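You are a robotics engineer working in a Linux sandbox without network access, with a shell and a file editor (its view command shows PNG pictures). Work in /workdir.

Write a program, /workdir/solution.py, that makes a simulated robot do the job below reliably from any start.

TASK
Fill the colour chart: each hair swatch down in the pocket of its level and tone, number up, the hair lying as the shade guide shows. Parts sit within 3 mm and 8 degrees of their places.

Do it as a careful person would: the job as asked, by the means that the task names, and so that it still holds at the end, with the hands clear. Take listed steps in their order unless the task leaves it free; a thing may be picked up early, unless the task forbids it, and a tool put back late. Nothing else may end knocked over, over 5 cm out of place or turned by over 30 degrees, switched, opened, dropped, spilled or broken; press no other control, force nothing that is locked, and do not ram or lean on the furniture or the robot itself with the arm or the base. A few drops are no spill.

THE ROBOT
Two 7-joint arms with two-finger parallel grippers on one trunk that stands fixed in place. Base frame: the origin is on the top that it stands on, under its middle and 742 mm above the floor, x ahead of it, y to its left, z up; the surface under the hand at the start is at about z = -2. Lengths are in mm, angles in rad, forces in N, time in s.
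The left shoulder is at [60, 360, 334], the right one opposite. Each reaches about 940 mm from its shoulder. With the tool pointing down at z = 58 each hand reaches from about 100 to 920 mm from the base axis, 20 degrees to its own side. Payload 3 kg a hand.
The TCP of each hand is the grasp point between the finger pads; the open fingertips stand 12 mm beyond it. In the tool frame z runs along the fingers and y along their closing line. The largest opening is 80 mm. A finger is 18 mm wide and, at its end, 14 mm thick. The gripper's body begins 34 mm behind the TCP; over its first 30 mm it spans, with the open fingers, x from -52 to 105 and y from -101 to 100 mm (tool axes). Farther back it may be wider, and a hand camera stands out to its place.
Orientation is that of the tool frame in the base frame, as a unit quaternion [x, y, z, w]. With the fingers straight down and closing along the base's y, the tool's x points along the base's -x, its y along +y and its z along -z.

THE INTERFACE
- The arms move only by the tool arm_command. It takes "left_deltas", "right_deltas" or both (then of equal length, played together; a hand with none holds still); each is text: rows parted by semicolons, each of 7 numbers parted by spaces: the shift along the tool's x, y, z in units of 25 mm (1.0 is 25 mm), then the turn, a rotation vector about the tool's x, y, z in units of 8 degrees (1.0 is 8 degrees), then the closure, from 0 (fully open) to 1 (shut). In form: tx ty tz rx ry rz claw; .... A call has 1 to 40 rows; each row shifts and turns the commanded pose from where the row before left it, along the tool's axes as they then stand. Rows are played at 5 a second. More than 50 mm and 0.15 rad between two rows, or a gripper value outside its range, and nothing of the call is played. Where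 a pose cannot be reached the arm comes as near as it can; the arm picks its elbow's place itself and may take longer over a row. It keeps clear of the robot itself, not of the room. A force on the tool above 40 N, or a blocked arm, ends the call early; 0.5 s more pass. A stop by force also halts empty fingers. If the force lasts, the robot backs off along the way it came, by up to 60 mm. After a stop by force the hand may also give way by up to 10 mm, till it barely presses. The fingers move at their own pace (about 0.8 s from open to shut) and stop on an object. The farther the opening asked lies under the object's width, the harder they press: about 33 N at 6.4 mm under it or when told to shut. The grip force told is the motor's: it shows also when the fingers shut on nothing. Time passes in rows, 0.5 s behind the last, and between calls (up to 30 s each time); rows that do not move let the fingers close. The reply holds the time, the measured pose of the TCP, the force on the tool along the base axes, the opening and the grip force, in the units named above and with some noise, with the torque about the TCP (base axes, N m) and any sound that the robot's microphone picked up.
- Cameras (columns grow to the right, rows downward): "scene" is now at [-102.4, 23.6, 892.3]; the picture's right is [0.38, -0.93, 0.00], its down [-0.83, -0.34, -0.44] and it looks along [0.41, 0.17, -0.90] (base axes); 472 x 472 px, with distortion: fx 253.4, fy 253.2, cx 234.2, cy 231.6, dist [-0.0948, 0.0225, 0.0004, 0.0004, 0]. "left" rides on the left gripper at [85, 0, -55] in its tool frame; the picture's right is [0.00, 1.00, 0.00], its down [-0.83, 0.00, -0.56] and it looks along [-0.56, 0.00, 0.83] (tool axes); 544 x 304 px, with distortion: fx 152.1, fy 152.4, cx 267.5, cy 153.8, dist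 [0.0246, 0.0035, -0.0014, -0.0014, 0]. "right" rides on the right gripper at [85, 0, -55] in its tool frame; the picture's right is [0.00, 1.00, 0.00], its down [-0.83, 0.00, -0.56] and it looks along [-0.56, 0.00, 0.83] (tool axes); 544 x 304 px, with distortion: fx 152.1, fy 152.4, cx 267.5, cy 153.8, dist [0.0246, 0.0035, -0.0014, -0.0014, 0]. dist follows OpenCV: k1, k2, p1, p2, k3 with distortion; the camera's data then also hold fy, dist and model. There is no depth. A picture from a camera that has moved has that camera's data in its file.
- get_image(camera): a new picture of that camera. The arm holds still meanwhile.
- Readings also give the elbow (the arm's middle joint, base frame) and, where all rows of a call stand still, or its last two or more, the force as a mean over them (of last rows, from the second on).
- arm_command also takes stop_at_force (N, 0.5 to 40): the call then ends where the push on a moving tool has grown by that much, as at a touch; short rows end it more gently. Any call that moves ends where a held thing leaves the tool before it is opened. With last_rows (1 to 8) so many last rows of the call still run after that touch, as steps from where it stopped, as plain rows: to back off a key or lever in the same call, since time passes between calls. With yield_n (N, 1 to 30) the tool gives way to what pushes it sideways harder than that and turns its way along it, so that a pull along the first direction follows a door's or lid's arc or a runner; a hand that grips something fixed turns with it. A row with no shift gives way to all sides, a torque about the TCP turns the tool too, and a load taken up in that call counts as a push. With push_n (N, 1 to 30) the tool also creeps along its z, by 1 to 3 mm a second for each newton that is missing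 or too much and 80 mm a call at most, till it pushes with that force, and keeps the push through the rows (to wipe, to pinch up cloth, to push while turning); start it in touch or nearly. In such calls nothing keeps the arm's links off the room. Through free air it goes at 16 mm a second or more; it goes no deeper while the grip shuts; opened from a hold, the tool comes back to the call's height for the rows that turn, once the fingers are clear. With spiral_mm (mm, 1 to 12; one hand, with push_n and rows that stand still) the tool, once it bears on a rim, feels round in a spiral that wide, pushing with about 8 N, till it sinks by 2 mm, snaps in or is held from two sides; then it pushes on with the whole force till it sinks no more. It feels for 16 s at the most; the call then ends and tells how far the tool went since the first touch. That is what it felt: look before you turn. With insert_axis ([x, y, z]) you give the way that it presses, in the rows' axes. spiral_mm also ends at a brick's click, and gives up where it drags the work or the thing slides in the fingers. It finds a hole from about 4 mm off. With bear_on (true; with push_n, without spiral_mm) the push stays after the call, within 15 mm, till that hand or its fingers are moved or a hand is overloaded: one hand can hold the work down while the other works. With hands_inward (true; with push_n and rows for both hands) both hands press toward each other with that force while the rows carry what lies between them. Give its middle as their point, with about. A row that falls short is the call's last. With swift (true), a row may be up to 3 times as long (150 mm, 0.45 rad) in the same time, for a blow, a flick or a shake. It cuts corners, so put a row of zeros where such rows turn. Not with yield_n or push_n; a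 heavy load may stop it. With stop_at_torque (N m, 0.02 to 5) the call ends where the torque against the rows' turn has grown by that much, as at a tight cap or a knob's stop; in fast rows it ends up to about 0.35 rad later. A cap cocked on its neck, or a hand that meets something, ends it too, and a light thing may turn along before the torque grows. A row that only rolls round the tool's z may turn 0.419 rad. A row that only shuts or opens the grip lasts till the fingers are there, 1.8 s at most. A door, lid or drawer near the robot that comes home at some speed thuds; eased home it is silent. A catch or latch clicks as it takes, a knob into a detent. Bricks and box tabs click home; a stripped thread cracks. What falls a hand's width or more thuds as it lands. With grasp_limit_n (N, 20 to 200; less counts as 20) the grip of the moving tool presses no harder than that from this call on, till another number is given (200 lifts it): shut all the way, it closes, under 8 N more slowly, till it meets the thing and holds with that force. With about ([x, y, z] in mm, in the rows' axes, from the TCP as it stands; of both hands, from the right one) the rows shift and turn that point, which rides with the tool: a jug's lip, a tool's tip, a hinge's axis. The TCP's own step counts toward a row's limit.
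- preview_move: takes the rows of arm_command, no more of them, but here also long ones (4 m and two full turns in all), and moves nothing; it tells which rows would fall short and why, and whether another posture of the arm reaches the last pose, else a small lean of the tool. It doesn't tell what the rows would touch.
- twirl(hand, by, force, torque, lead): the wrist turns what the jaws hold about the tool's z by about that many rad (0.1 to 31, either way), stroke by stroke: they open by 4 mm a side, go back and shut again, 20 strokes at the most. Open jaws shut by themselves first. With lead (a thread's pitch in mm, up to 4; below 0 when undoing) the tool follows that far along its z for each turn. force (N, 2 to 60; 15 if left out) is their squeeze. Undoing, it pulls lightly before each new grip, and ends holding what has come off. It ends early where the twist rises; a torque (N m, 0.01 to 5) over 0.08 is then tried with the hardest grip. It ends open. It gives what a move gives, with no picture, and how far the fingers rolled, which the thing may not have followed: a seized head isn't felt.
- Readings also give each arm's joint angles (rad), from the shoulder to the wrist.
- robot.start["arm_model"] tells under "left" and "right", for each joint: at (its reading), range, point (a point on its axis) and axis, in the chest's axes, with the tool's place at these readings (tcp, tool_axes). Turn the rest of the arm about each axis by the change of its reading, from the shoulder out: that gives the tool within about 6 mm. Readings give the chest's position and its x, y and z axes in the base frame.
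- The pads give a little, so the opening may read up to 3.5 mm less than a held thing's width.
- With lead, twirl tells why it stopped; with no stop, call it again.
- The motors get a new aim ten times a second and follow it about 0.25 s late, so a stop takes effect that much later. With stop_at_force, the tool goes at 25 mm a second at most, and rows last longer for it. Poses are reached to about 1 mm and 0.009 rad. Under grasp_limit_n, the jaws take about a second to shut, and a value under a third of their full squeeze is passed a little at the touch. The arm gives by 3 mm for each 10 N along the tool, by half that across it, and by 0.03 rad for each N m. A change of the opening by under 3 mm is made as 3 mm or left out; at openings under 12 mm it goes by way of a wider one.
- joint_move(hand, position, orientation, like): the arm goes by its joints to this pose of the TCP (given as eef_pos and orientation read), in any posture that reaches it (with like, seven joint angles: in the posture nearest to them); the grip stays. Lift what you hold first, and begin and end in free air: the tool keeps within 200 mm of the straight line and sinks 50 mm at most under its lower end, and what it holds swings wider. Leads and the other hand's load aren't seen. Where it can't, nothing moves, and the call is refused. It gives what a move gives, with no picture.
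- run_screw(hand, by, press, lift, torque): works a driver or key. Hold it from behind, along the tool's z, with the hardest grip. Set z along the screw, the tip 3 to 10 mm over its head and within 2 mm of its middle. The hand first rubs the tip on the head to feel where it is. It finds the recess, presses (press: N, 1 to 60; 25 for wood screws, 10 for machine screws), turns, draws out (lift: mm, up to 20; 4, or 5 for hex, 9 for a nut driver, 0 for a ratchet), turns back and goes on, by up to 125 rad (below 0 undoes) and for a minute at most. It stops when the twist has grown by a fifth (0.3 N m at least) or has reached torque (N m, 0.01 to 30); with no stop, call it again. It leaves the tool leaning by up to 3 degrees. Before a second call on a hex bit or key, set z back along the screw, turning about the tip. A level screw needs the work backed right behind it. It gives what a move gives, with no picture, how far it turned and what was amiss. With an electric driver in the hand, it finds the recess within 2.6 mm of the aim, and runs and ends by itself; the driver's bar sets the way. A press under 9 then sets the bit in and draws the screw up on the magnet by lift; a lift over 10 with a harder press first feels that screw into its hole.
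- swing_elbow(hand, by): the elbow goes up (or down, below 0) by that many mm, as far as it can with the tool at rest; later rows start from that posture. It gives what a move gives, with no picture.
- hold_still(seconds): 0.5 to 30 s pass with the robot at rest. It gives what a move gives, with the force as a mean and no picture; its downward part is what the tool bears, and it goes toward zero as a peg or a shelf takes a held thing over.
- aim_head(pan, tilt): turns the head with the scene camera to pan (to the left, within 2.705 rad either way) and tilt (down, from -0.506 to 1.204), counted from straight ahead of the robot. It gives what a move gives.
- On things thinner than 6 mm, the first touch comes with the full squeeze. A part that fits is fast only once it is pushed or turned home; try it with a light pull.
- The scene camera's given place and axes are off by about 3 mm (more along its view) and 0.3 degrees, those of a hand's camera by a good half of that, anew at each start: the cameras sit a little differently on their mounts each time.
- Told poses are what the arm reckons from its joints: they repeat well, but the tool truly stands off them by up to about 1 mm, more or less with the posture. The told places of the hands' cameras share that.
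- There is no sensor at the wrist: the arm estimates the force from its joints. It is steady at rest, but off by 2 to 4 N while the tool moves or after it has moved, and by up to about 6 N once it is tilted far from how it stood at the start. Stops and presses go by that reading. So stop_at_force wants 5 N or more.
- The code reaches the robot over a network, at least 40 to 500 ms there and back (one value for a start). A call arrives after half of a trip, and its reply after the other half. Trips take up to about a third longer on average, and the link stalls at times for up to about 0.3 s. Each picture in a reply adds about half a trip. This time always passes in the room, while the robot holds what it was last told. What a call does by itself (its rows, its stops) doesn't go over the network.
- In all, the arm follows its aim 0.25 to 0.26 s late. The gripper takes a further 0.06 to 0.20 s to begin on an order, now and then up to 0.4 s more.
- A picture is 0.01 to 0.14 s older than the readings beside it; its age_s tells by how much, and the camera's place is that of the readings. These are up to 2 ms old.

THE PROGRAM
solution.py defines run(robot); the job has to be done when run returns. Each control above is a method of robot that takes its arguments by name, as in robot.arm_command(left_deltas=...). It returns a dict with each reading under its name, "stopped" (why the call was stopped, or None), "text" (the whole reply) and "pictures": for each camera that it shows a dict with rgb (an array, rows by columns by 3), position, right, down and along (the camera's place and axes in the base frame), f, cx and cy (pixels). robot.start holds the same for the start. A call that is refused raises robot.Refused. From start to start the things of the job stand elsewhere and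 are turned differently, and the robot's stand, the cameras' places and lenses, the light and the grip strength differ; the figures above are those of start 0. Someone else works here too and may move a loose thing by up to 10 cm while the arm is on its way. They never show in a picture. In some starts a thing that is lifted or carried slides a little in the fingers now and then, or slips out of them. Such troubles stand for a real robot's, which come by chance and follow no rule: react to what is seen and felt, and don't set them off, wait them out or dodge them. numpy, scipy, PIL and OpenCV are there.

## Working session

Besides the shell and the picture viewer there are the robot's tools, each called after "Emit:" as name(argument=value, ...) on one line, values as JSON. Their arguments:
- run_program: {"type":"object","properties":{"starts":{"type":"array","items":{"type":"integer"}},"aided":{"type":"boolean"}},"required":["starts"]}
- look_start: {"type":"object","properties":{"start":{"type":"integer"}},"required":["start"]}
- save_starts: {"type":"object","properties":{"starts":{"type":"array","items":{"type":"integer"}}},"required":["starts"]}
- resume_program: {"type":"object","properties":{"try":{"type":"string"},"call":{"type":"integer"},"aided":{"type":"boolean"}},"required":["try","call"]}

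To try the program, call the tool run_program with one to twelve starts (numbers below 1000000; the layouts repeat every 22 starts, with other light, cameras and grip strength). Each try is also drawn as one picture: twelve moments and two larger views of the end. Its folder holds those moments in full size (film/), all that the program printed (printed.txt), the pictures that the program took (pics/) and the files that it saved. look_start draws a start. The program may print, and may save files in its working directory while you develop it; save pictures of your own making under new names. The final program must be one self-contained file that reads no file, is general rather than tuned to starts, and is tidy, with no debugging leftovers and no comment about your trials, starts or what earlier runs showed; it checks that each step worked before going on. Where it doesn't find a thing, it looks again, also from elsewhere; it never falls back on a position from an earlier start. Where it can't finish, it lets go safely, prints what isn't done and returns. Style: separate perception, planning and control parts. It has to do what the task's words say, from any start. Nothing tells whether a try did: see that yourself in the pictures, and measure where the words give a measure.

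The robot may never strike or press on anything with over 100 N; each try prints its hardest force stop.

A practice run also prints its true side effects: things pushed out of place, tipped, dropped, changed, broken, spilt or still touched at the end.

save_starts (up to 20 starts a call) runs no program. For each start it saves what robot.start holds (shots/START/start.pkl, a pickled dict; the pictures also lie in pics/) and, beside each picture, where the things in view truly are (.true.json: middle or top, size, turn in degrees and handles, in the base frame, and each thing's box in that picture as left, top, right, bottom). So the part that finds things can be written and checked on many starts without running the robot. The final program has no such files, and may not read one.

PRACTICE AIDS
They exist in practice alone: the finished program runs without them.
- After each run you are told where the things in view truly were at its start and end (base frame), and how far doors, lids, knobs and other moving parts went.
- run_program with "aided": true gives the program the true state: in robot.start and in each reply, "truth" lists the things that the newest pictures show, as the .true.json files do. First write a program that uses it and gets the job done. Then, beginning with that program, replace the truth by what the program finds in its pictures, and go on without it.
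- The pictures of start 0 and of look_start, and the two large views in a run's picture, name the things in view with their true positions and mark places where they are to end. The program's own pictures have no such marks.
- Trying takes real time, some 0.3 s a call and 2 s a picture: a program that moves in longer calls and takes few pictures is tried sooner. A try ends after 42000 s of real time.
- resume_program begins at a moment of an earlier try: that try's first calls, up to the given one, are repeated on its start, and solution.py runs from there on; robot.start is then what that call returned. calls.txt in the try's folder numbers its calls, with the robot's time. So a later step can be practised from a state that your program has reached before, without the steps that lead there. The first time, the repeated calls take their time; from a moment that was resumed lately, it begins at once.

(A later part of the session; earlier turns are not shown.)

```bash
cd /workdir/dev; sed -n 1,300p src/c_planning.py
```

```text
# ----------------------------------------------------------------------------
# Planning
# ----------------------------------------------------------------------------

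LIFT = 42.0
ROW_LENGTH, ROW_TURN = 36.0, 0.14
RELEASE_GAP = 8.0
EASY, RELAY_COST, DRAG_COST, FAILURE_COST, CHANGE_COST = 4.0, 2.0, 3.0, 2.5, 1.5
MOST_STRAY = 130.0
JOINT_MARGIN = 0.06
ROBOT_MARGIN = 16.0
GUIDE_MARGIN = 9.0
BODY_MARGIN = 4.0
FINGER_MARGIN = 1.0
SEAT_SPACE = ((-14, -50, -5), (14, 10, 60))
HAND_BOXES = (
    ((-22, -102, -115), (22, 102, -33)),
    ((77, -16, -78), (107, 16, -46)),
    ((20, -6, -97), (80, 6, -62)),
    ((-55, -17, -79), (-22, 17, -41)),
)


def pointing_down(heading, lean=(0, 0, 0)):
    """Tool orientation with the camera side toward a heading, then leaned about the base axes."""
    return pose_of(turn=lean) @ level_pose(0, 0, 0, heading) @ pose_of(turn=(np.pi, 0, 0))


def heading_and_lean(tools):
    axis = np.cross(-UP, tools[..., :3, 2])
    lean = unit(axis) * np.arctan2(length(axis), -tools[..., 2, 2])[..., None]
    upright = pose_of(turn=-lean) @ tools
    return np.arctan2(upright[..., 1, 0], upright[..., 0, 0]), lean


def finger_boxes(opening):
    boxes = []
    for side in (-1, 1):
        for half, near, far, z0, z1 in ((9, 0, 14, -6, FINGERTIP), (10, 4, 21, -18, -6), (11, 10, 27, -34, -18)):
            y0, y1 = sorted((side * (opening / 2 + near), side * (opening / 2 + far)))
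            boxes.append(((-half, y0, z0), (half, y1, z1)))
    return boxes


class Arm:
    """Kinematics of one arm, and balls that cover its links."""

    def __init__(self, model, chest):
        self.zero = np.array(model["at"])
        self.low, self.high = np.array(model["range"]).T + np.array([[JOINT_MARGIN], [-JOINT_MARGIN]])
        self.points = transform(chest, model["point"])
        self.axes = unit(np.array(model["axis"]) @ chest[:3, :3].T)
        turn = Rotation.from_matrix(np.array(model["tool_axes"]).T).as_rotvec()
        self.tool_at_zero = chest @ pose_of(model["tcp"], turn)
        self.shoulder = self.points[0]
        self.sense = np.sign(self.axes[0, 2])
        self.twists = np.zeros((7, 4, 4))
        self.twists[:, :3, :3] = np.cross(np.eye(3), self.axes[:, None])
        self.twists[:, :3, 3] = np.cross(self.points, self.axes)
        self.links, self.centres, self.radii = (np.array(column) for column in zip(*self.link_balls()))
        foot = [(0, 0, z, 72) for z in range(30, 300, 30)] + [(-85, 0, 20, 62), (-45, -25, 5, 57), (-45, 25, 5, 57)]
        self.foot = np.array(foot) + (*self.shoulder[:2], 0, 0)

    def link_balls(self):
        _, shoulder, upper, elbow, wrist, _, flange = self.points
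        forearm = self.sense * self.axes[4]
        aside = self.sense * self.axes[5]
        back = -self.tool_at_zero[:3, 2]
        balls = [(1, shoulder + d * self.axes[1], 60) for d in (-70, 0, 70)]
        balls += [(1, shoulder + share * (upper - shoulder), 60) for share in (0.3, 0.55, 0.8)]
        balls += [(3, elbow + d * self.axes[3], 60) for d in (-55, 55)]
        balls += [(4, wrist - d * forearm, 58) for d in (330, 270, 210)]
        balls += [(4, wrist - d * forearm + 75 * aside, 40) for d in (140, 70)]
        balls += [(4, wrist + d * aside, 55) for d in (0, 75)]
        balls += [(5, flange + d * back, 48) for d in (40, 70, 105, 145)]
        return balls

    def motions(self, joints):
        """How each link has moved from the model's posture, for a stack of postures."""
        angles = (joints - self.zero)[..., None, None]
        steps = np.eye(4) + np.sin(angles) * self.twists + (1 - np.cos(angles)) * (self.twists @ self.twists)
        return np.stack(list(itertools.accumulate(np.moveaxis(steps, -3, 0), np.matmul)), -3)

    def tool(self, joints):
        return self.motions(joints)[..., -1, :, :] @ self.tool_at_zero

    def balls(self, joints):
        return transform(self.motions(joints)[..., self.links, :, :], self.centres[:, None])[..., 0, :]

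    def hull(self, joints):
        """Balls (x, y, z, radius) round the links and the gripper."""
        gripper = transform(self.tool(joints), [(0, -65, -70), (0, 65, -70), (65, 0, -70), (0, 0, -35)])
        return np.vstack([with_radius(self.balls(joints), self.radii), with_radius(gripper, 55)])

    def bearing(self, tools):
        reach = place_of(tools) - self.shoulder
        return np.arctan2(reach[..., 1], reach[..., 0])

    def wound_heading(self, tool, joints):
        """The tool's heading, counted on through the turns that the last joint has made."""
        expected = self.bearing(tool) + np.pi - self.sense * joints[6]
        return expected + wrapped(heading_and_lean(tool)[0] - expected)

    def solve(self, tools, headings=None):
        """Postures with the elbow up for a stack of tool poses, and which of them reach."""
        bearing = self.bearing(tools)
        joints = np.tile([0, 0.3, 0, 2.2, 0, np.pi - 2.5, 0], (len(tools), 1))
        joints[:, 0] = self.sense * bearing
        if headings is None:
            middle = (self.low[6] + self.high[6]) / 2
            joints[:, 6] = middle + wrapped(self.sense * (bearing + np.pi - heading_and_lean(tools)[0]) - middle)
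        else:
            joints[:, 6] = self.sense * (bearing + np.pi - headings)
        for pull in [0.4] * 16 + [0.0] * 8:
            joints, error = self.approach(joints, tools, pull)
        return joints, error < 0.004

    def approach(self, joints, tools, pull=0.0):
        """One least-squares step toward the tool poses, with a pull toward the usual posture."""
        scale = 300.0
        motions = self.motions(joints)
        now = motions[:, -1] @ self.tool_at_zero
        turn = Rotation.from_matrix(tools[:, :3, :3] @ now[:, :3, :3].transpose(0, 2, 1)).as_rotvec()
        error = np.hstack([(place_of(tools) - place_of(now)) / scale, turn])
        axes = (motions[..., :3, :3] @ self.axes[..., None])[..., 0]
        levers = place_of(now)[:, None] - transform(motions, self.points[:, None])[:, :, 0]
        columns = np.concatenate([np.cross(axes, levers) / scale, axes], -1)
        jacobian = columns.transpose(0, 2, 1)
        wish = -pull * joints * (0, 0, 1, 0, 0.5, 0, 0)
        wish += 2 * pull * (np.clip(joints, self.low + 0.15, self.high - 0.15) - joints)
        missing = error[..., None] - jacobian @ wish[..., None]
        step = wish + (columns @ np.linalg.solve(jacobian @ columns + 1e-3 * np.eye(6), missing))[..., 0]
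        return np.clip(joints + step / np.maximum(1, length(step) / 0.6)[:, None], self.low, self.high), length(error)

    def track(self, joints, tools):
        """The postures along a path when the joints move as little as they can, as the robot's do."""
        postures = [joints[None]]
        for tool in np.repeat(tools, 2, 0):
            postures.append(self.approach(postures[-1], tool[None])[0])
        return np.vstack(postures[2::2])

    def strain(self, joints):
        """How awkward postures are: 0 for an easy one."""
        near_limit = np.maximum(0, 0.25 - np.minimum(joints - self.low, self.high - joints)).sum(-1)
        stretched = np.maximum(0, 1.0 - joints[..., 3])
        return 4 * near_limit + 2 * stretched + 0.7 * abs(joints[..., 2]) + 0.4 * abs(joints[..., 4])

    def rest_poses(self):
        """High over the arm's own side, out of the other arm's way and of the scene camera's view."""
        bearings = self.sense * np.arange(-0.1, 0.9, 0.1)
        return moved(level_pose(0, 0, 0, bearings) @ moved(pointing_down(np.pi), (310, 0, 160)), self.shoulder)


def swatch_points():
    block = grid((-10, 0, 10), (-8, 0, 8), (0, BLOCK_HEIGHT))
    hair = [(side * half, y, z) for side in (-1, 0, 1) for half, y, z in ((8.5, -18, 13), (10.5, -28, 12), (12, -38, 10), (12.5, -48, 6))]
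    return np.vstack([block, hair])


SWATCH_POINTS = swatch_points()
RIM_POINTS = grid((-14, 0, 14), (-12, 0, 12), [RIM_HEIGHT - FINGER_MARGIN])
POST_BALLS = np.array([(20 - 0.2 * max(z, 100), 0, z, 25) for z in range(60, 900, 20)])
POST_FOOT = np.array([(48 * np.cos(a), 48 * np.sin(a), z, 15) for a in np.arange(-2, 2.1, 0.25) for z in (10, 40)])


def with_radius(points, radius):
    return np.column_stack([points, np.broadcast_to(radius, len(points))])


class Room:
    """What one arm has to keep clear of."""

    def __init__(self, arm, other_arm, other_joints, scene, swatches):
        chart, guide = scene.chart, scene.guide
        self.arm, self.table, self.chart, self.guide = arm, scene.table, chart, guide
        other = other_arm.hull(other_joints)
        self.robot = np.vstack([POST_BALLS, other_arm.foot, other]) + (0, 0, 0, ROBOT_MARGIN)
        self.own_foot = arm.foot + (0, 0, 0, ROBOT_MARGIN)
        slope = np.linspace(0, 1, 24)[:, None] * (0, GUIDE_DEPTH, GUIDE_HEIGHT)
        half = np.array([GUIDE_WIDTH / 2, 0, 0])
        edges = np.vstack([slope - half, slope + half, slope[-1] + np.linspace(-1, 1, 30)[:, None] * half])
        low = [transform(pose, SWATCH_POINTS) for pose in swatches]
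        low += [transform(chart.pocket(shade), RIM_POINTS) for shade in SHADES]
        self.things = np.vstack([with_radius(transform(guide, edges), GUIDE_MARGIN), with_radius(np.vstack(low), 0), POST_FOOT])

    def tall_distance(self, points):
        """Distance from the shade guide and the walls."""
        x, y, z = np.moveaxis(transform(inverse(self.guide), points), -1, 0)
        face = (z * GUIDE_DEPTH - y * GUIDE_HEIGHT) / np.hypot(GUIDE_DEPTH, GUIDE_HEIGHT)
        guide = np.maximum.reduce([face, abs(x) - GUIDE_WIDTH / 2, z - GUIDE_HEIGHT]) - GUIDE_MARGIN
        return np.minimum(guide, self.table.wall_distance(points))

    def fixture_distance(self, points):
        on_chart = transform(inverse(self.chart.pose), points)
        return np.minimum.reduce([box_distance(on_chart, BOARD_BOX), box_distance(on_chart, TABS_BOX), self.tall_distance(points)])

    def surface_distance(self, points):
        return np.minimum(self.fixture_distance(points), points[..., 2] - self.chart.table + FINGER_MARGIN)

    def ground_slack(self, swatches):
        """Free table round swatches that lie at these poses."""
        points = transform(swatches, SWATCH_POINTS * (1, 1, 0) + UP)
        low = self.things[self.things[:, 2] < self.chart.table + 30]
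        things = (length(points[..., None, :2] - low[:, :2]) - low[:, 3]).min(-1)
        edge = self.table.edge_distance(points) - 40
        return np.minimum.reduce([things, self.fixture_distance(points), edge]).min(-1)

    def box_slack(self, frames, boxes, balls, reach):
        """Least gap between boxes that ride on the frames and the room."""
        places = place_of(frames)
        balls = balls[box_distance(balls[:, :3], (places.min(0), places.max(0))) < reach + balls[:, 3]]
        local = transform(inverse(frames), balls[:, :3])
        gaps = [(box_distance(local, box) - balls[:, 3]).min(-1, initial=99) for box in boxes]
        outer = np.vstack([corners(box) for box in boxes])
        return np.minimum.reduce(gaps + [self.surface_distance(transform(frames, outer)).min(-1)])

    def finger_slack(self, tools, opening):
        return self.box_slack(tools, finger_boxes(opening), self.things, 100) - FINGER_MARGIN

    def load_slack(self, swatches):
        return self.box_slack(swatches, (BLOCK_BOX, HAIR_BOX), self.things, 70) - BODY_MARGIN

    def body_slack(self, tools, joints):
        """Room to spare for the gripper's body and the arm's links."""
        arm = self.arm
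        hand = self.box_slack(tools, HAND_BOXES, np.vstack([self.things, self.robot, self.own_foot]), 190) - BODY_MARGIN
        balls = arm.balls(joints)
        upper, wrist, moving = arm.links <= 1, arm.links >= 4, slice(3, None)
        local = transform(inverse(tools), balls[:, upper])
        gaps = [box_distance(local, box) - arm.radii[upper] - ROBOT_MARGIN for box in HAND_BOXES]
        gaps += [self.tall_distance(balls[:, moving]) - arm.radii[moving] - 10]
        gaps += [(length(balls[:, moving, None] - self.robot[:, :3]) - self.robot[:, 3]).min(-1) - arm.radii[moving]]
        gaps += [(length(balls[:, wrist, None] - self.own_foot[:, :3]) - self.own_foot[:, 3]).min(-1) - arm.radii[wrist]]
        return np.minimum(hand, np.hstack(gaps).min(-1))

    def intrusion(self, tools):
        """How far the gripper comes into the space of the post's plate."""
        plate = grid(np.linspace(20, POST_PLATE[1][0], 5), np.linspace(POST_PLATE[0][1], POST_PLATE[1][1], 5), (87, 105))
        local = transform(inverse(tools), plate)
        inside = np.minimum.reduce([box_distance(local, box) for box in HAND_BOXES]) < BODY_MARGIN
        return (inside * (POST_PLATE[1][0] + 10 - plate[:, 0])).max(-1)

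    def judge(self, tools, opening):
        """Cost of standing at each tool pose: infinite where the arm can't."""
        costs = np.full(len(tools), np.inf)
        fingers = self.finger_slack(tools, opening)
        able = np.flatnonzero(fingers > 0)
        if len(able):
            joints, reached = self.arm.solve(tools[able])
            body = self.body_slack(tools[able], joints)
            cost = self.arm.strain(joints) + np.maximum(0, 15 - body) / 8 + self.intrusion(tools[able]) / 2
            costs[able] = np.where(reached & (body > 0), cost, np.inf)
        return costs


@dataclass(eq=False)
class Grasp:
    """The tool's pose in a swatch's frame, the width it meets there and the opening to come with."""

    tool: np.ndarray
    width: float
    opening: float
    cost: float


def block_grasp(heading, pitch):
    """The fingers on the two sides of the block, high enough to clear a pocket's rim."""
    height = RIM_HEIGHT + 1.5 + (FINGERTIP - 3) * np.cos(pitch) + 9 * abs(np.sin(pitch))
    tool = shift(z=height) @ pointing_down(heading) @ pose_of(turn=(0, pitch, 0)) @ shift(z=-3)
    return Grasp(tool, BLOCK_WIDTH, BLOCK_WIDTH + 12, 3 * abs(pitch) + 0.5 * (heading > 0))


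def end_grasp(heading, pitch):
    """The fingers on the two ends of the swatch, where there is no room beside it."""
    height = 1.2 + FINGERTIP * np.cos(pitch) + 9 * abs(np.sin(pitch))
    tool = shift(0, -20, 8) @ pointing_down(heading) @ pose_of(turn=(0, pitch, 0)) @ shift(z=(8 - height) / np.cos(pitch))
    return Grasp(tool, SWATCH_LENGTH, SWATCH_LENGTH + 10, 1.5 + 3 * abs(pitch))


def top_touch(heading, pitch):
    """The shut fingertips on top of the block, to draw it out of a tight place."""
    tip = shift(9 * np.sign(pitch), 0, -FINGERTIP)
    nearer = shift(-np.clip(8 * pitch, -5, 5))
    tool = shift(z=BLOCK_HEIGHT) @ pointing_down(heading) @ nearer @ pose_of(turn=(0, pitch, 0)) @ tip
    return Grasp(tool, 0, 0, 2 * abs(pitch))


GRASPS = [block_grasp(*angles[::-1]) for angles in np.radians(grid((0, -12, 12, -24, 20, -33), (-90, 90)))]
END_GRASPS = [end_grasp(*angles) for angles in np.radians(grid((0, 180), (0, -12, 12, -24, 20)))]
TOUCHES = [top_touch(*angles) for angles in np.radians(grid(range(0, 360, 15), (0, -15, 15, -26, 30, -35, 44, 55)))]


def squeezed(held, grasp):
    """A swatch's pose in the tool's frame once the closing fingers have centred and aligned it."""
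    error = held @ grasp.tool
    return pose_of(place_of(error) * (1, 0, 1), turn_between(np.eye(4), error) * (0, 1, 0)) @ inverse(grasp.tool)


def visit_costs(room, swatches, grasps, opening=None):
    """Cost of coming down with each grasp (columns) to each swatch pose (rows) and going up again."""
```

```bash
cd /workdir/dev; sed -n 301,545p src/c_planning.py; cat src/d_control.py
```

```text
    tools = (np.reshape(swatches, (-1, 1, 4, 4)) @ np.array([grasp.tool for grasp in grasps])).reshape(-1, 4, 4)
    costs = room.judge(np.vstack([tools, moved(tools, LIFT * UP)]), opening or grasps[0].opening)
    return costs.reshape(2, -1, len(grasps)).max(0)


@dataclass
class Move:
    """One handling of a swatch: how it is taken and where it is left."""

    cost: float
    kind: str = None
    swatch: Swatch = None
    hand: str = None
    grasp: Grasp = None
    target: np.ndarray = None


def cheapest(moves):
    return min([Move(np.inf), *moves], key=lambda move: move.cost)


class Planner:
    """Chooses what to do next, with which hand and from where to look."""

    def __init__(self, arms, scene):
        self.arms, self.scene = arms, scene
        self.failures = collections.Counter()
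        self.seating = {}
        self.rests = {hand: self.rest_pose(arm) for hand, arm in arms.items()}
        self.rest_joints = {hand: arm.solve(self.rests[hand][None])[0][0] for hand, arm in arms.items()}

    def rest_pose(self, arm):
        poses = arm.rest_poses()
        return poses[np.minimum(self.scene.table.wall_distance(place_of(poses)), 125).argmax()]

    def room(self, hand, without=None, other_joints=None, also=()):
        other = other_hand(hand)
        swatches = [swatch.pose for swatch in self.scene.swatches if swatch is not without] + list(also)
        joints = self.rest_joints[other] if other_joints is None else other_joints
        return Room(self.arms[hand], self.arms[other], joints, self.scene, swatches)

    def seating_costs(self, hand, swatch):
        if (hand, swatch.shade) not in self.seating:
            chart = self.scene.chart
            room = self.room(hand, swatch, also=[chart.pocket(shade) for shade in SHADES if shade != swatch.shade])
            costs = visit_costs(room, chart.pocket(swatch.shade), GRASPS, BLOCK_WIDTH + RELEASE_GAP)
            self.seating[hand, swatch.shade] = costs[0]
        return self.seating[hand, swatch.shade]

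    def taking_costs(self, hand, swatch, poses, grasps):
        own = [grasp.cost + FAILURE_COST * self.failures[swatch.shade, hand, grasp] for grasp in grasps]
        return visit_costs(self.room(hand, swatch), poses, grasps) + own

    def note_failure(self, move):
        """Make that way of taking the swatch dearer, and the ways like it."""
        for grasp in GRASPS + END_GRASPS + TOUCHES:
            if grasp.width == move.grasp.width:
                likeness = np.exp(-(length(turn_between(grasp.tool, move.grasp.tool)) / 0.4) ** 2)
                self.failures[move.swatch.shade, move.hand, grasp] += 0.8 * likeness + 0.2

    def onward_costs(self, swatch, poses, count=len(GRASPS)):
        """Cost of getting a swatch from each of these poses into its pocket."""
        costs = []
        for hand in HANDS:
            seating = np.minimum(self.seating_costs(hand, swatch)[:count], 2 * RELAY_COST)
            costs.append((self.taking_costs(hand, swatch, poses, GRASPS[:count]) + seating).min(1))
        return np.min(costs, 0)

    def pocket_free(self, swatch):
        pocket = inverse(self.scene.chart.pocket(swatch.shade))
        others = [other for other in self.scene.swatches if other is not swatch]
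        return all(box_distance(transform(pocket @ other.pose, SWATCH_POINTS), SEAT_SPACE).min() > 0 for other in others)

    def insertion(self, hand, swatch):
        costs = self.taking_costs(hand, swatch, swatch.pose, GRASPS)[0] + self.seating_costs(hand, swatch)
        return Move(costs.min(), "insert", swatch, hand, GRASPS[costs.argmin()], self.scene.chart.pocket(swatch.shade))

    def free_places(self, room, near, count=24):
        """Swatch poses on bare table, the nearest first."""
        chart = self.scene.chart
        points = transform(chart.pose, grid(span(440, 40), span(320, 40), [0]))
        places = []
        for point in sorted(points, key=lambda point: length(point - near) + 0.5 * length(point - place_of(chart.pose))):
            poses = level_pose(*point, np.arange(8) * np.pi / 4) @ shift(y=20)
            if room.ground_slack(poses[:1]) > 20:
                places.append(poses[room.ground_slack(poses) > 20])
                if len(places) == count:
                    break
        return np.vstack(places)

    def lay_downs(self, hand, swatch, grasp, near):
        """Moves that leave a held swatch where one of the hands can take it on, the best first."""
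        room = self.room(hand, swatch)
        places = self.free_places(room, near)
        costs = visit_costs(room, places, [grasp])[:, 0] + np.minimum(self.onward_costs(swatch, places, 2), 40)
        costs += length(place_of(places) - near) / 500
        return [Move(costs[i], "relay", swatch, hand, grasp, places[i]) for i in np.argsort(costs) if np.isfinite(costs[i])]

    def relay(self, hand, swatch, grasps):
        """Take the swatch as it can be taken, and put it down where it is easier to handle."""
        taking = self.taking_costs(hand, swatch, swatch.pose, grasps)[0]
        if np.isinf(taking.min()):
            return Move(np.inf)
        move = cheapest(self.lay_downs(hand, swatch, grasps[taking.argmin()], place_of(swatch.pose)))
        move.cost += taking.min() + RELAY_COST
        return move

    def drag(self, hand, swatch):
        """Draw the swatch along a free lane to where it can be taken."""
        room = self.room(hand, swatch)
        least = min(5.0, room.ground_slack(swatch.pose[None])[0] - 1)
        lanes = []
        for heading in yaw_of(room.chart.pose) + np.arange(16) * np.pi / 8:
            lane = moved(swatch.pose, np.arange(10, 210, 10)[:, None] * (np.cos(heading), np.sin(heading), 0))
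            lanes.append(lane[np.minimum.accumulate(room.ground_slack(lane)) > least][2::3])
        touching = self.taking_costs(hand, swatch, swatch.pose, TOUCHES)[0]
        best = np.argsort(touching)[:5]
        moves = []
        for lane in filter(len, lanes if np.isfinite(touching.min()) else ()):
            way = np.maximum.accumulate(visit_costs(room, lane, [TOUCHES[i] for i in best]))
            halfway = 30 - length(place_of(lane) - place_of(room.chart.pose)) / 30
            onward = np.minimum(self.onward_costs(swatch, lane), halfway) + 0.25 * np.arange(len(lane))
            costs = (way + touching[best]) / 2 + onward[:, None] + DRAG_COST
            stop, touch = np.unravel_index(costs.argmin(), costs.shape)
            moves.append(Move(costs.min(), "drag", swatch, hand, TOUCHES[best[touch]], lane[stop]))
        return cheapest(moves)

    def next_move(self, swatches, active):
        """The easy swatches go first, which makes room round the hard ones."""
        moves = [self.insertion(hand, swatch) for hand in HANDS for swatch in swatches if self.pocket_free(swatch)]
        easy = [move for move in moves if move.cost < EASY]
        if easy:
            return min(easy, key=lambda move: move.cost + CHANGE_COST * (move.hand != active))
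        for hand, swatch in itertools.product(HANDS, swatches):
            moves += [self.relay(hand, swatch, GRASPS), self.relay(hand, swatch, END_GRASPS), self.drag(hand, swatch)]
        return cheapest(moves)

    def stands_over(self, move):
        """Where to look from before taking a swatch: the camera over it if there is room, then the fingers."""
        hover = moved(move.swatch.pose @ move.grasp.tool, LIFT * UP)
        aside = (place_of(move.swatch.pose) - transform(hover, [CAMERA_PLACE])[0]) * (1, 1, 0)
        way = moved(hover, np.linspace(0, 0.9, 7)[:, None] * aside)
        costs = self.room(move.hand).judge(way, move.grasp.opening)
        clear = way[np.maximum.accumulate(costs) < costs[0] + 1]
        return [clear[-1], hover] if len(clear) > 2 and length(aside) > 30 else [hover]

    def chart_outlooks(self):
        """Tool poses from which a hand camera sees the whole chart with its headings."""
        places = [(-20, -65, 180), (-20, -30, 205), (-40, -90, 160), (10, -50, 230)]
        return [self.scene.chart.pose @ moved(pointing_down(-np.pi / 2), place) for place in places]

    def outlooks(self, point, height, tools):
        """Hands and tool poses from which to look at a point, the best first; tools are where they are now."""
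        rows = grid(np.arange(12) * np.pi / 6, np.radians((0, -17, 17, -34, 34)), (65, 20), (1, 1.4))
        heading, pitch, aside, far = rows.T
        poses = moved(pointing_down(heading), point) @ pose_of(turn=pitch[:, None] * (0, 1, 0))
        poses = poses @ pose_of(-np.column_stack([aside, 0 * aside, height * far]))
        cameras = transform(poses, [CAMERA_PLACE])[:, 0] - point
        poor = 4 * (1 - unit(cameras)[:, 2]) + 2 * (far - 1) + abs(pitch)
        poor[place_of(poses)[:, 2] < self.scene.chart.table + BLOCK_HEIGHT + LIFT] = np.inf
        choices = []
        for hand, tool in tools.items():
            way = length(place_of(poses) - place_of(tool)) / 400 + abs(wrapped(heading - heading_and_lean(tool)[0])) / 3
            costs = self.room(hand).judge(poses, FULL_OPENING) + poor + way
            choices += [(costs[i], hand, poses[i]) for i in np.argsort(costs)[:3] if np.isfinite(costs[i])]
        return [choice[1:] for choice in sorted(choices, key=lambda choice: choice[0])]


def tools_at(states):
    """Tool poses from rows of x, y, z, wound heading and the leans about x and y."""
    lean = np.concatenate([states[..., 4:], np.zeros_like(states[..., :1])], -1)
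    return moved(pointing_down(states[..., 3], lean), states[..., :3])


def state_of(arm, tool, joints):
    return np.r_[place_of(tool), arm.wound_heading(tool, joints), heading_and_lean(tool)[1][:2]]


def rows_needed(change):
    return np.hypot(length(change[..., :3]) / ROW_LENGTH, 1.1 * length(change[..., 3:]) / ROW_TURN)


def states_between(start, goal, density=1):
    return np.linspace(start, goal, int(density * rows_needed(goal - start)) + 2)[1:]


def via_states(start, goal, count=40):
    """States that a detour may pass: near its two ends and scattered between them."""
    random = np.random.default_rng(0)
    shares = np.r_[np.zeros((count, 6)), np.ones((count, 6)), random.random((2 * count, 2)).repeat(3, 1)]
    states = start + shares * (goal - start)
    spread = random.uniform(40, 260, (len(states), 1))
    states[:, :3] += spread * random.uniform((-1, -1, -0.5), (1, 1, 1), (len(states), 3))
    states[:, 2] = np.maximum(states[:, 2], min(start[2], goal[2]))
    states[2 * count:, 4:] = 0
    return states


def routes(room, tool, joints, goal_tool, opening, held=None):
    """Clear ways to a tool pose, as stacks of poses and of their usual postures, the shortest first."""
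    arm = room.arm
    ends = np.array([state_of(arm, tool, joints), state_of(arm, goal_tool, arm.solve(goal_tool[None])[0][0])])

    def slacks(states):
        tools = tools_at(states)
        postures, reached = arm.solve(tools, states[:, 3])
        gaps = [reached - 0.5, room.finger_slack(tools, opening) - 12, room.body_slack(tools, postures) - 4, -room.intrusion(tools)]
        return np.array(gaps + ([] if held is None else [room.load_slack(tools @ held)]))

    allowed = np.minimum(slacks(ends).min(1, keepdims=True), 0) - 0.3
    nodes = np.vstack([ends, via_states(*ends)])
    nodes = nodes[(slacks(nodes) > allowed).all(0)]
    costs = rows_needed(nodes[:, None] - nodes) + 1

    @functools.cache
    def clear(a, b):
        return (slacks(states_between(nodes[a], nodes[b], 2)) > allowed).all()

    for _ in range(400):
        distances, towards_goal = dijkstra(costs, indices=1, return_predecessors=True)
        if np.isinf(distances[0]):
            return
        path = [0]
        while path[-1] != 1:
            path.append(towards_goal[path[-1]])
        legs = list(zip(path, path[1:]))
        blocked = next((leg for leg in legs if not clear(*leg)), None)
        if blocked is None:
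            states = np.vstack([ends[:1]] + [states_between(nodes[a], nodes[b]) for a, b in legs])
            yield tools_at(states), arm.solve(tools_at(states), states[:, 3])[0]
            blocked = max(legs, key=lambda leg: costs[leg])
        costs[blocked] = costs[blocked[::-1]] = 0
        for node in set(blocked) - {0, 1}:
            costs[node] *= 1.15
            costs[:, node] *= 1.15


def safe_stretch(room, joints, tools, postures):
    """Index of the last pose of a route before the elbow, left to itself, strays too far from its usual place."""
    tracked = room.arm.track(joints, tools)
    stray = length(room.arm.balls(tracked) - room.arm.balls(postures)).max(1)
    safe = (room.body_slack(tools, tracked) > np.minimum(room.body_slack(tools, postures) - 3, 5)) & (stray < MOST_STRAY)
    return int(np.cumprod(safe[1:]).sum())


# ----------------------------------------------------------------------------
# Control
# ----------------------------------------------------------------------------

MOST_ROWS = 40
TOUCH_FORCE = 8.0
SEATING_FORCE = 12.0
SEAT_TOLERANCE = 1.5
DRAG_PRESS = 2.0


class Setback(Exception):
    """A step didn't turn out as it should."""


class Hand:
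    """One arm with its gripper and its camera."""

    def __init__(self, robot, name, readings):
        self.robot, self.name, self.readings = robot, name, readings
        self.aim = self.tool
        self.opening = FULL_OPENING
        self.mount, self.blur = np.eye(4), 0.8

    def reading(self, key):
        return np.array(self.readings[f"{self.name}_{key}"], float)

    @property
    def tool(self):
        return pose_of(self.reading("eef_pos"), Rotation.from_quat(self.reading("orientation")).as_rotvec())

    @property
    def joints(self):
        return self.reading("joint angles")

    @property
    def width(self):
        return float(self.reading("gripper_width"))

    def look(self):
        view = View(self.robot.get_image(camera=self.name)["pictures"][self.name], self.mount, self.blur)
        view.hide_gripper(self.tool, self.width)
        return view

    def deltas(self, poses):
        rows = []
        for before, after in zip([self.aim, *poses], poses):
            row = (*place_of(inverse(before) @ after) / 25, *np.degrees(turn_between(before, after)) / 8, 1 - self.opening / FULL_OPENING)
            rows.append(" ".join(f"{value:.5f}" for value in row))
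        return {f"{self.name}_deltas": "; ".join(rows)}

    def can_follow(self, poses):
        some = np.unique(np.linspace(0, len(poses) - 1, MOST_ROWS).round().astype(int))
        return "fall short" not in self.robot.preview_move(**self.deltas(poses[some]))["text"]

    def follow(self, poses, **options):
        """Move through the poses, one to a row; tells whether nothing stopped the arm."""
        for first in range(0, len(poses), MOST_ROWS):
            part = poses[first:first + MOST_ROWS]
            self.readings.update(self.robot.arm_command(**self.deltas(part), **options))
            if self.readings["stopped"] or "out of reach" in self.readings["text"]:
                self.aim = self.tool
                return False
            self.aim = part[-1]
        return True

    def travel(self, poses):
        """Follow a route through free air, where the measured pose also tells of the commanded one."""
        arrived = self.follow(poses)
        error = place_of(self.tool) - place_of(self.aim)
        self.aim = moved(self.aim, 0.6 * error) @ pose_of(turn=0.3 * turn_between(self.aim, self.tool))
        return arrived

    def move(self, goal, step=5.0, force=TOUCH_FORCE):
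        """Go in a straight line, but stop at a touch."""
        return self.follow(straight_line(self.aim, goal, step), stop_at_force=force)

    def descend(self, goal, last):
        """Come straight down on a pose, in short rows over the last mm; tells whether nothing was met."""
        above = moved(goal, last * UP)
        return self.follow(np.vstack([straight_line(self.aim, above, 5), straight_line(above, goal, 2.5)]), stop_at_force=TOUCH_FORCE)

    def touch_down(self, goal, doubt):
        """Come down until something bears the tool, within the doubt of the goal's height."""
        return not self.descend(moved(goal, -(doubt + 3) * UP), 2 * doubt + 4) and self.height_over(goal) < doubt

    def height_over(self, pose):
        return self.tool[2, 3] - pose[2, 3]

    def seat(self, goal):
        """Lower the held block into its pocket, feeling for it if need be; tells whether it went in."""
        above = moved(goal, (RIM_HEIGHT + 2) * UP)
        if self.descend(above, 4):
            self.settle(above)
            self.move(moved(self.aim, -(self.height_over(goal) + 3) * UP), 1.6, SEATING_FORCE)
        seated = self.height_over(goal) < SEAT_TOLERANCE
        if not seated and self.height_over(goal) < 2 * RIM_HEIGHT and self.holds(BLOCK_WIDTH):
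            self.follow([self.aim] * 2, push_n=TOUCH_FORCE, spiral_mm=4, insert_axis=(-self.aim[2, :3]).tolist())
            self.aim = self.tool
            seated = "it sank" in str(self.readings["stopped"]) and self.height_over(goal) < RIM_HEIGHT
        return seated and self.holds(BLOCK_WIDTH)

    def draw_along(self, way):
        """Press lightly on what the fingertips touch and take it along."""
        self.follow([moved(self.aim, -DRAG_PRESS * UP)])
        self.move(moved(self.aim, way), force=SEATING_FORCE)

    def holds(self, width):
        return abs(self.width - width + 0.8) < 2

    def rise(self, height):
        return self.follow(straight_line(self.aim, moved(self.aim, height * UP), 12))

    def settle(self, goal):
        """Take out what is left between the measured pose and the goal."""
        for _ in range(3):
            error = place_of(goal) - place_of(self.tool)
            if length(error[:2]) < 0.35:
                break
            self.move(moved(self.aim, error))

    def grip(self, opening, limit=200):
        self.opening = opening
        self.follow([self.aim], grasp_limit_n=limit)

    def take_posture(self, joints):
        """Swing the arm into a posture, with the tool staying where it is."""
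        if abs(self.joints - joints).max() > 0.1:
            position, orientation = self.reading("eef_pos").tolist(), self.reading("orientation").tolist()
            with contextlib.suppress(self.robot.Refused):
                self.readings.update(self.robot.joint_move(
                    hand=self.name, position=position, orientation=orientation, like=joints.tolist()))
                self.aim = self.tool
```

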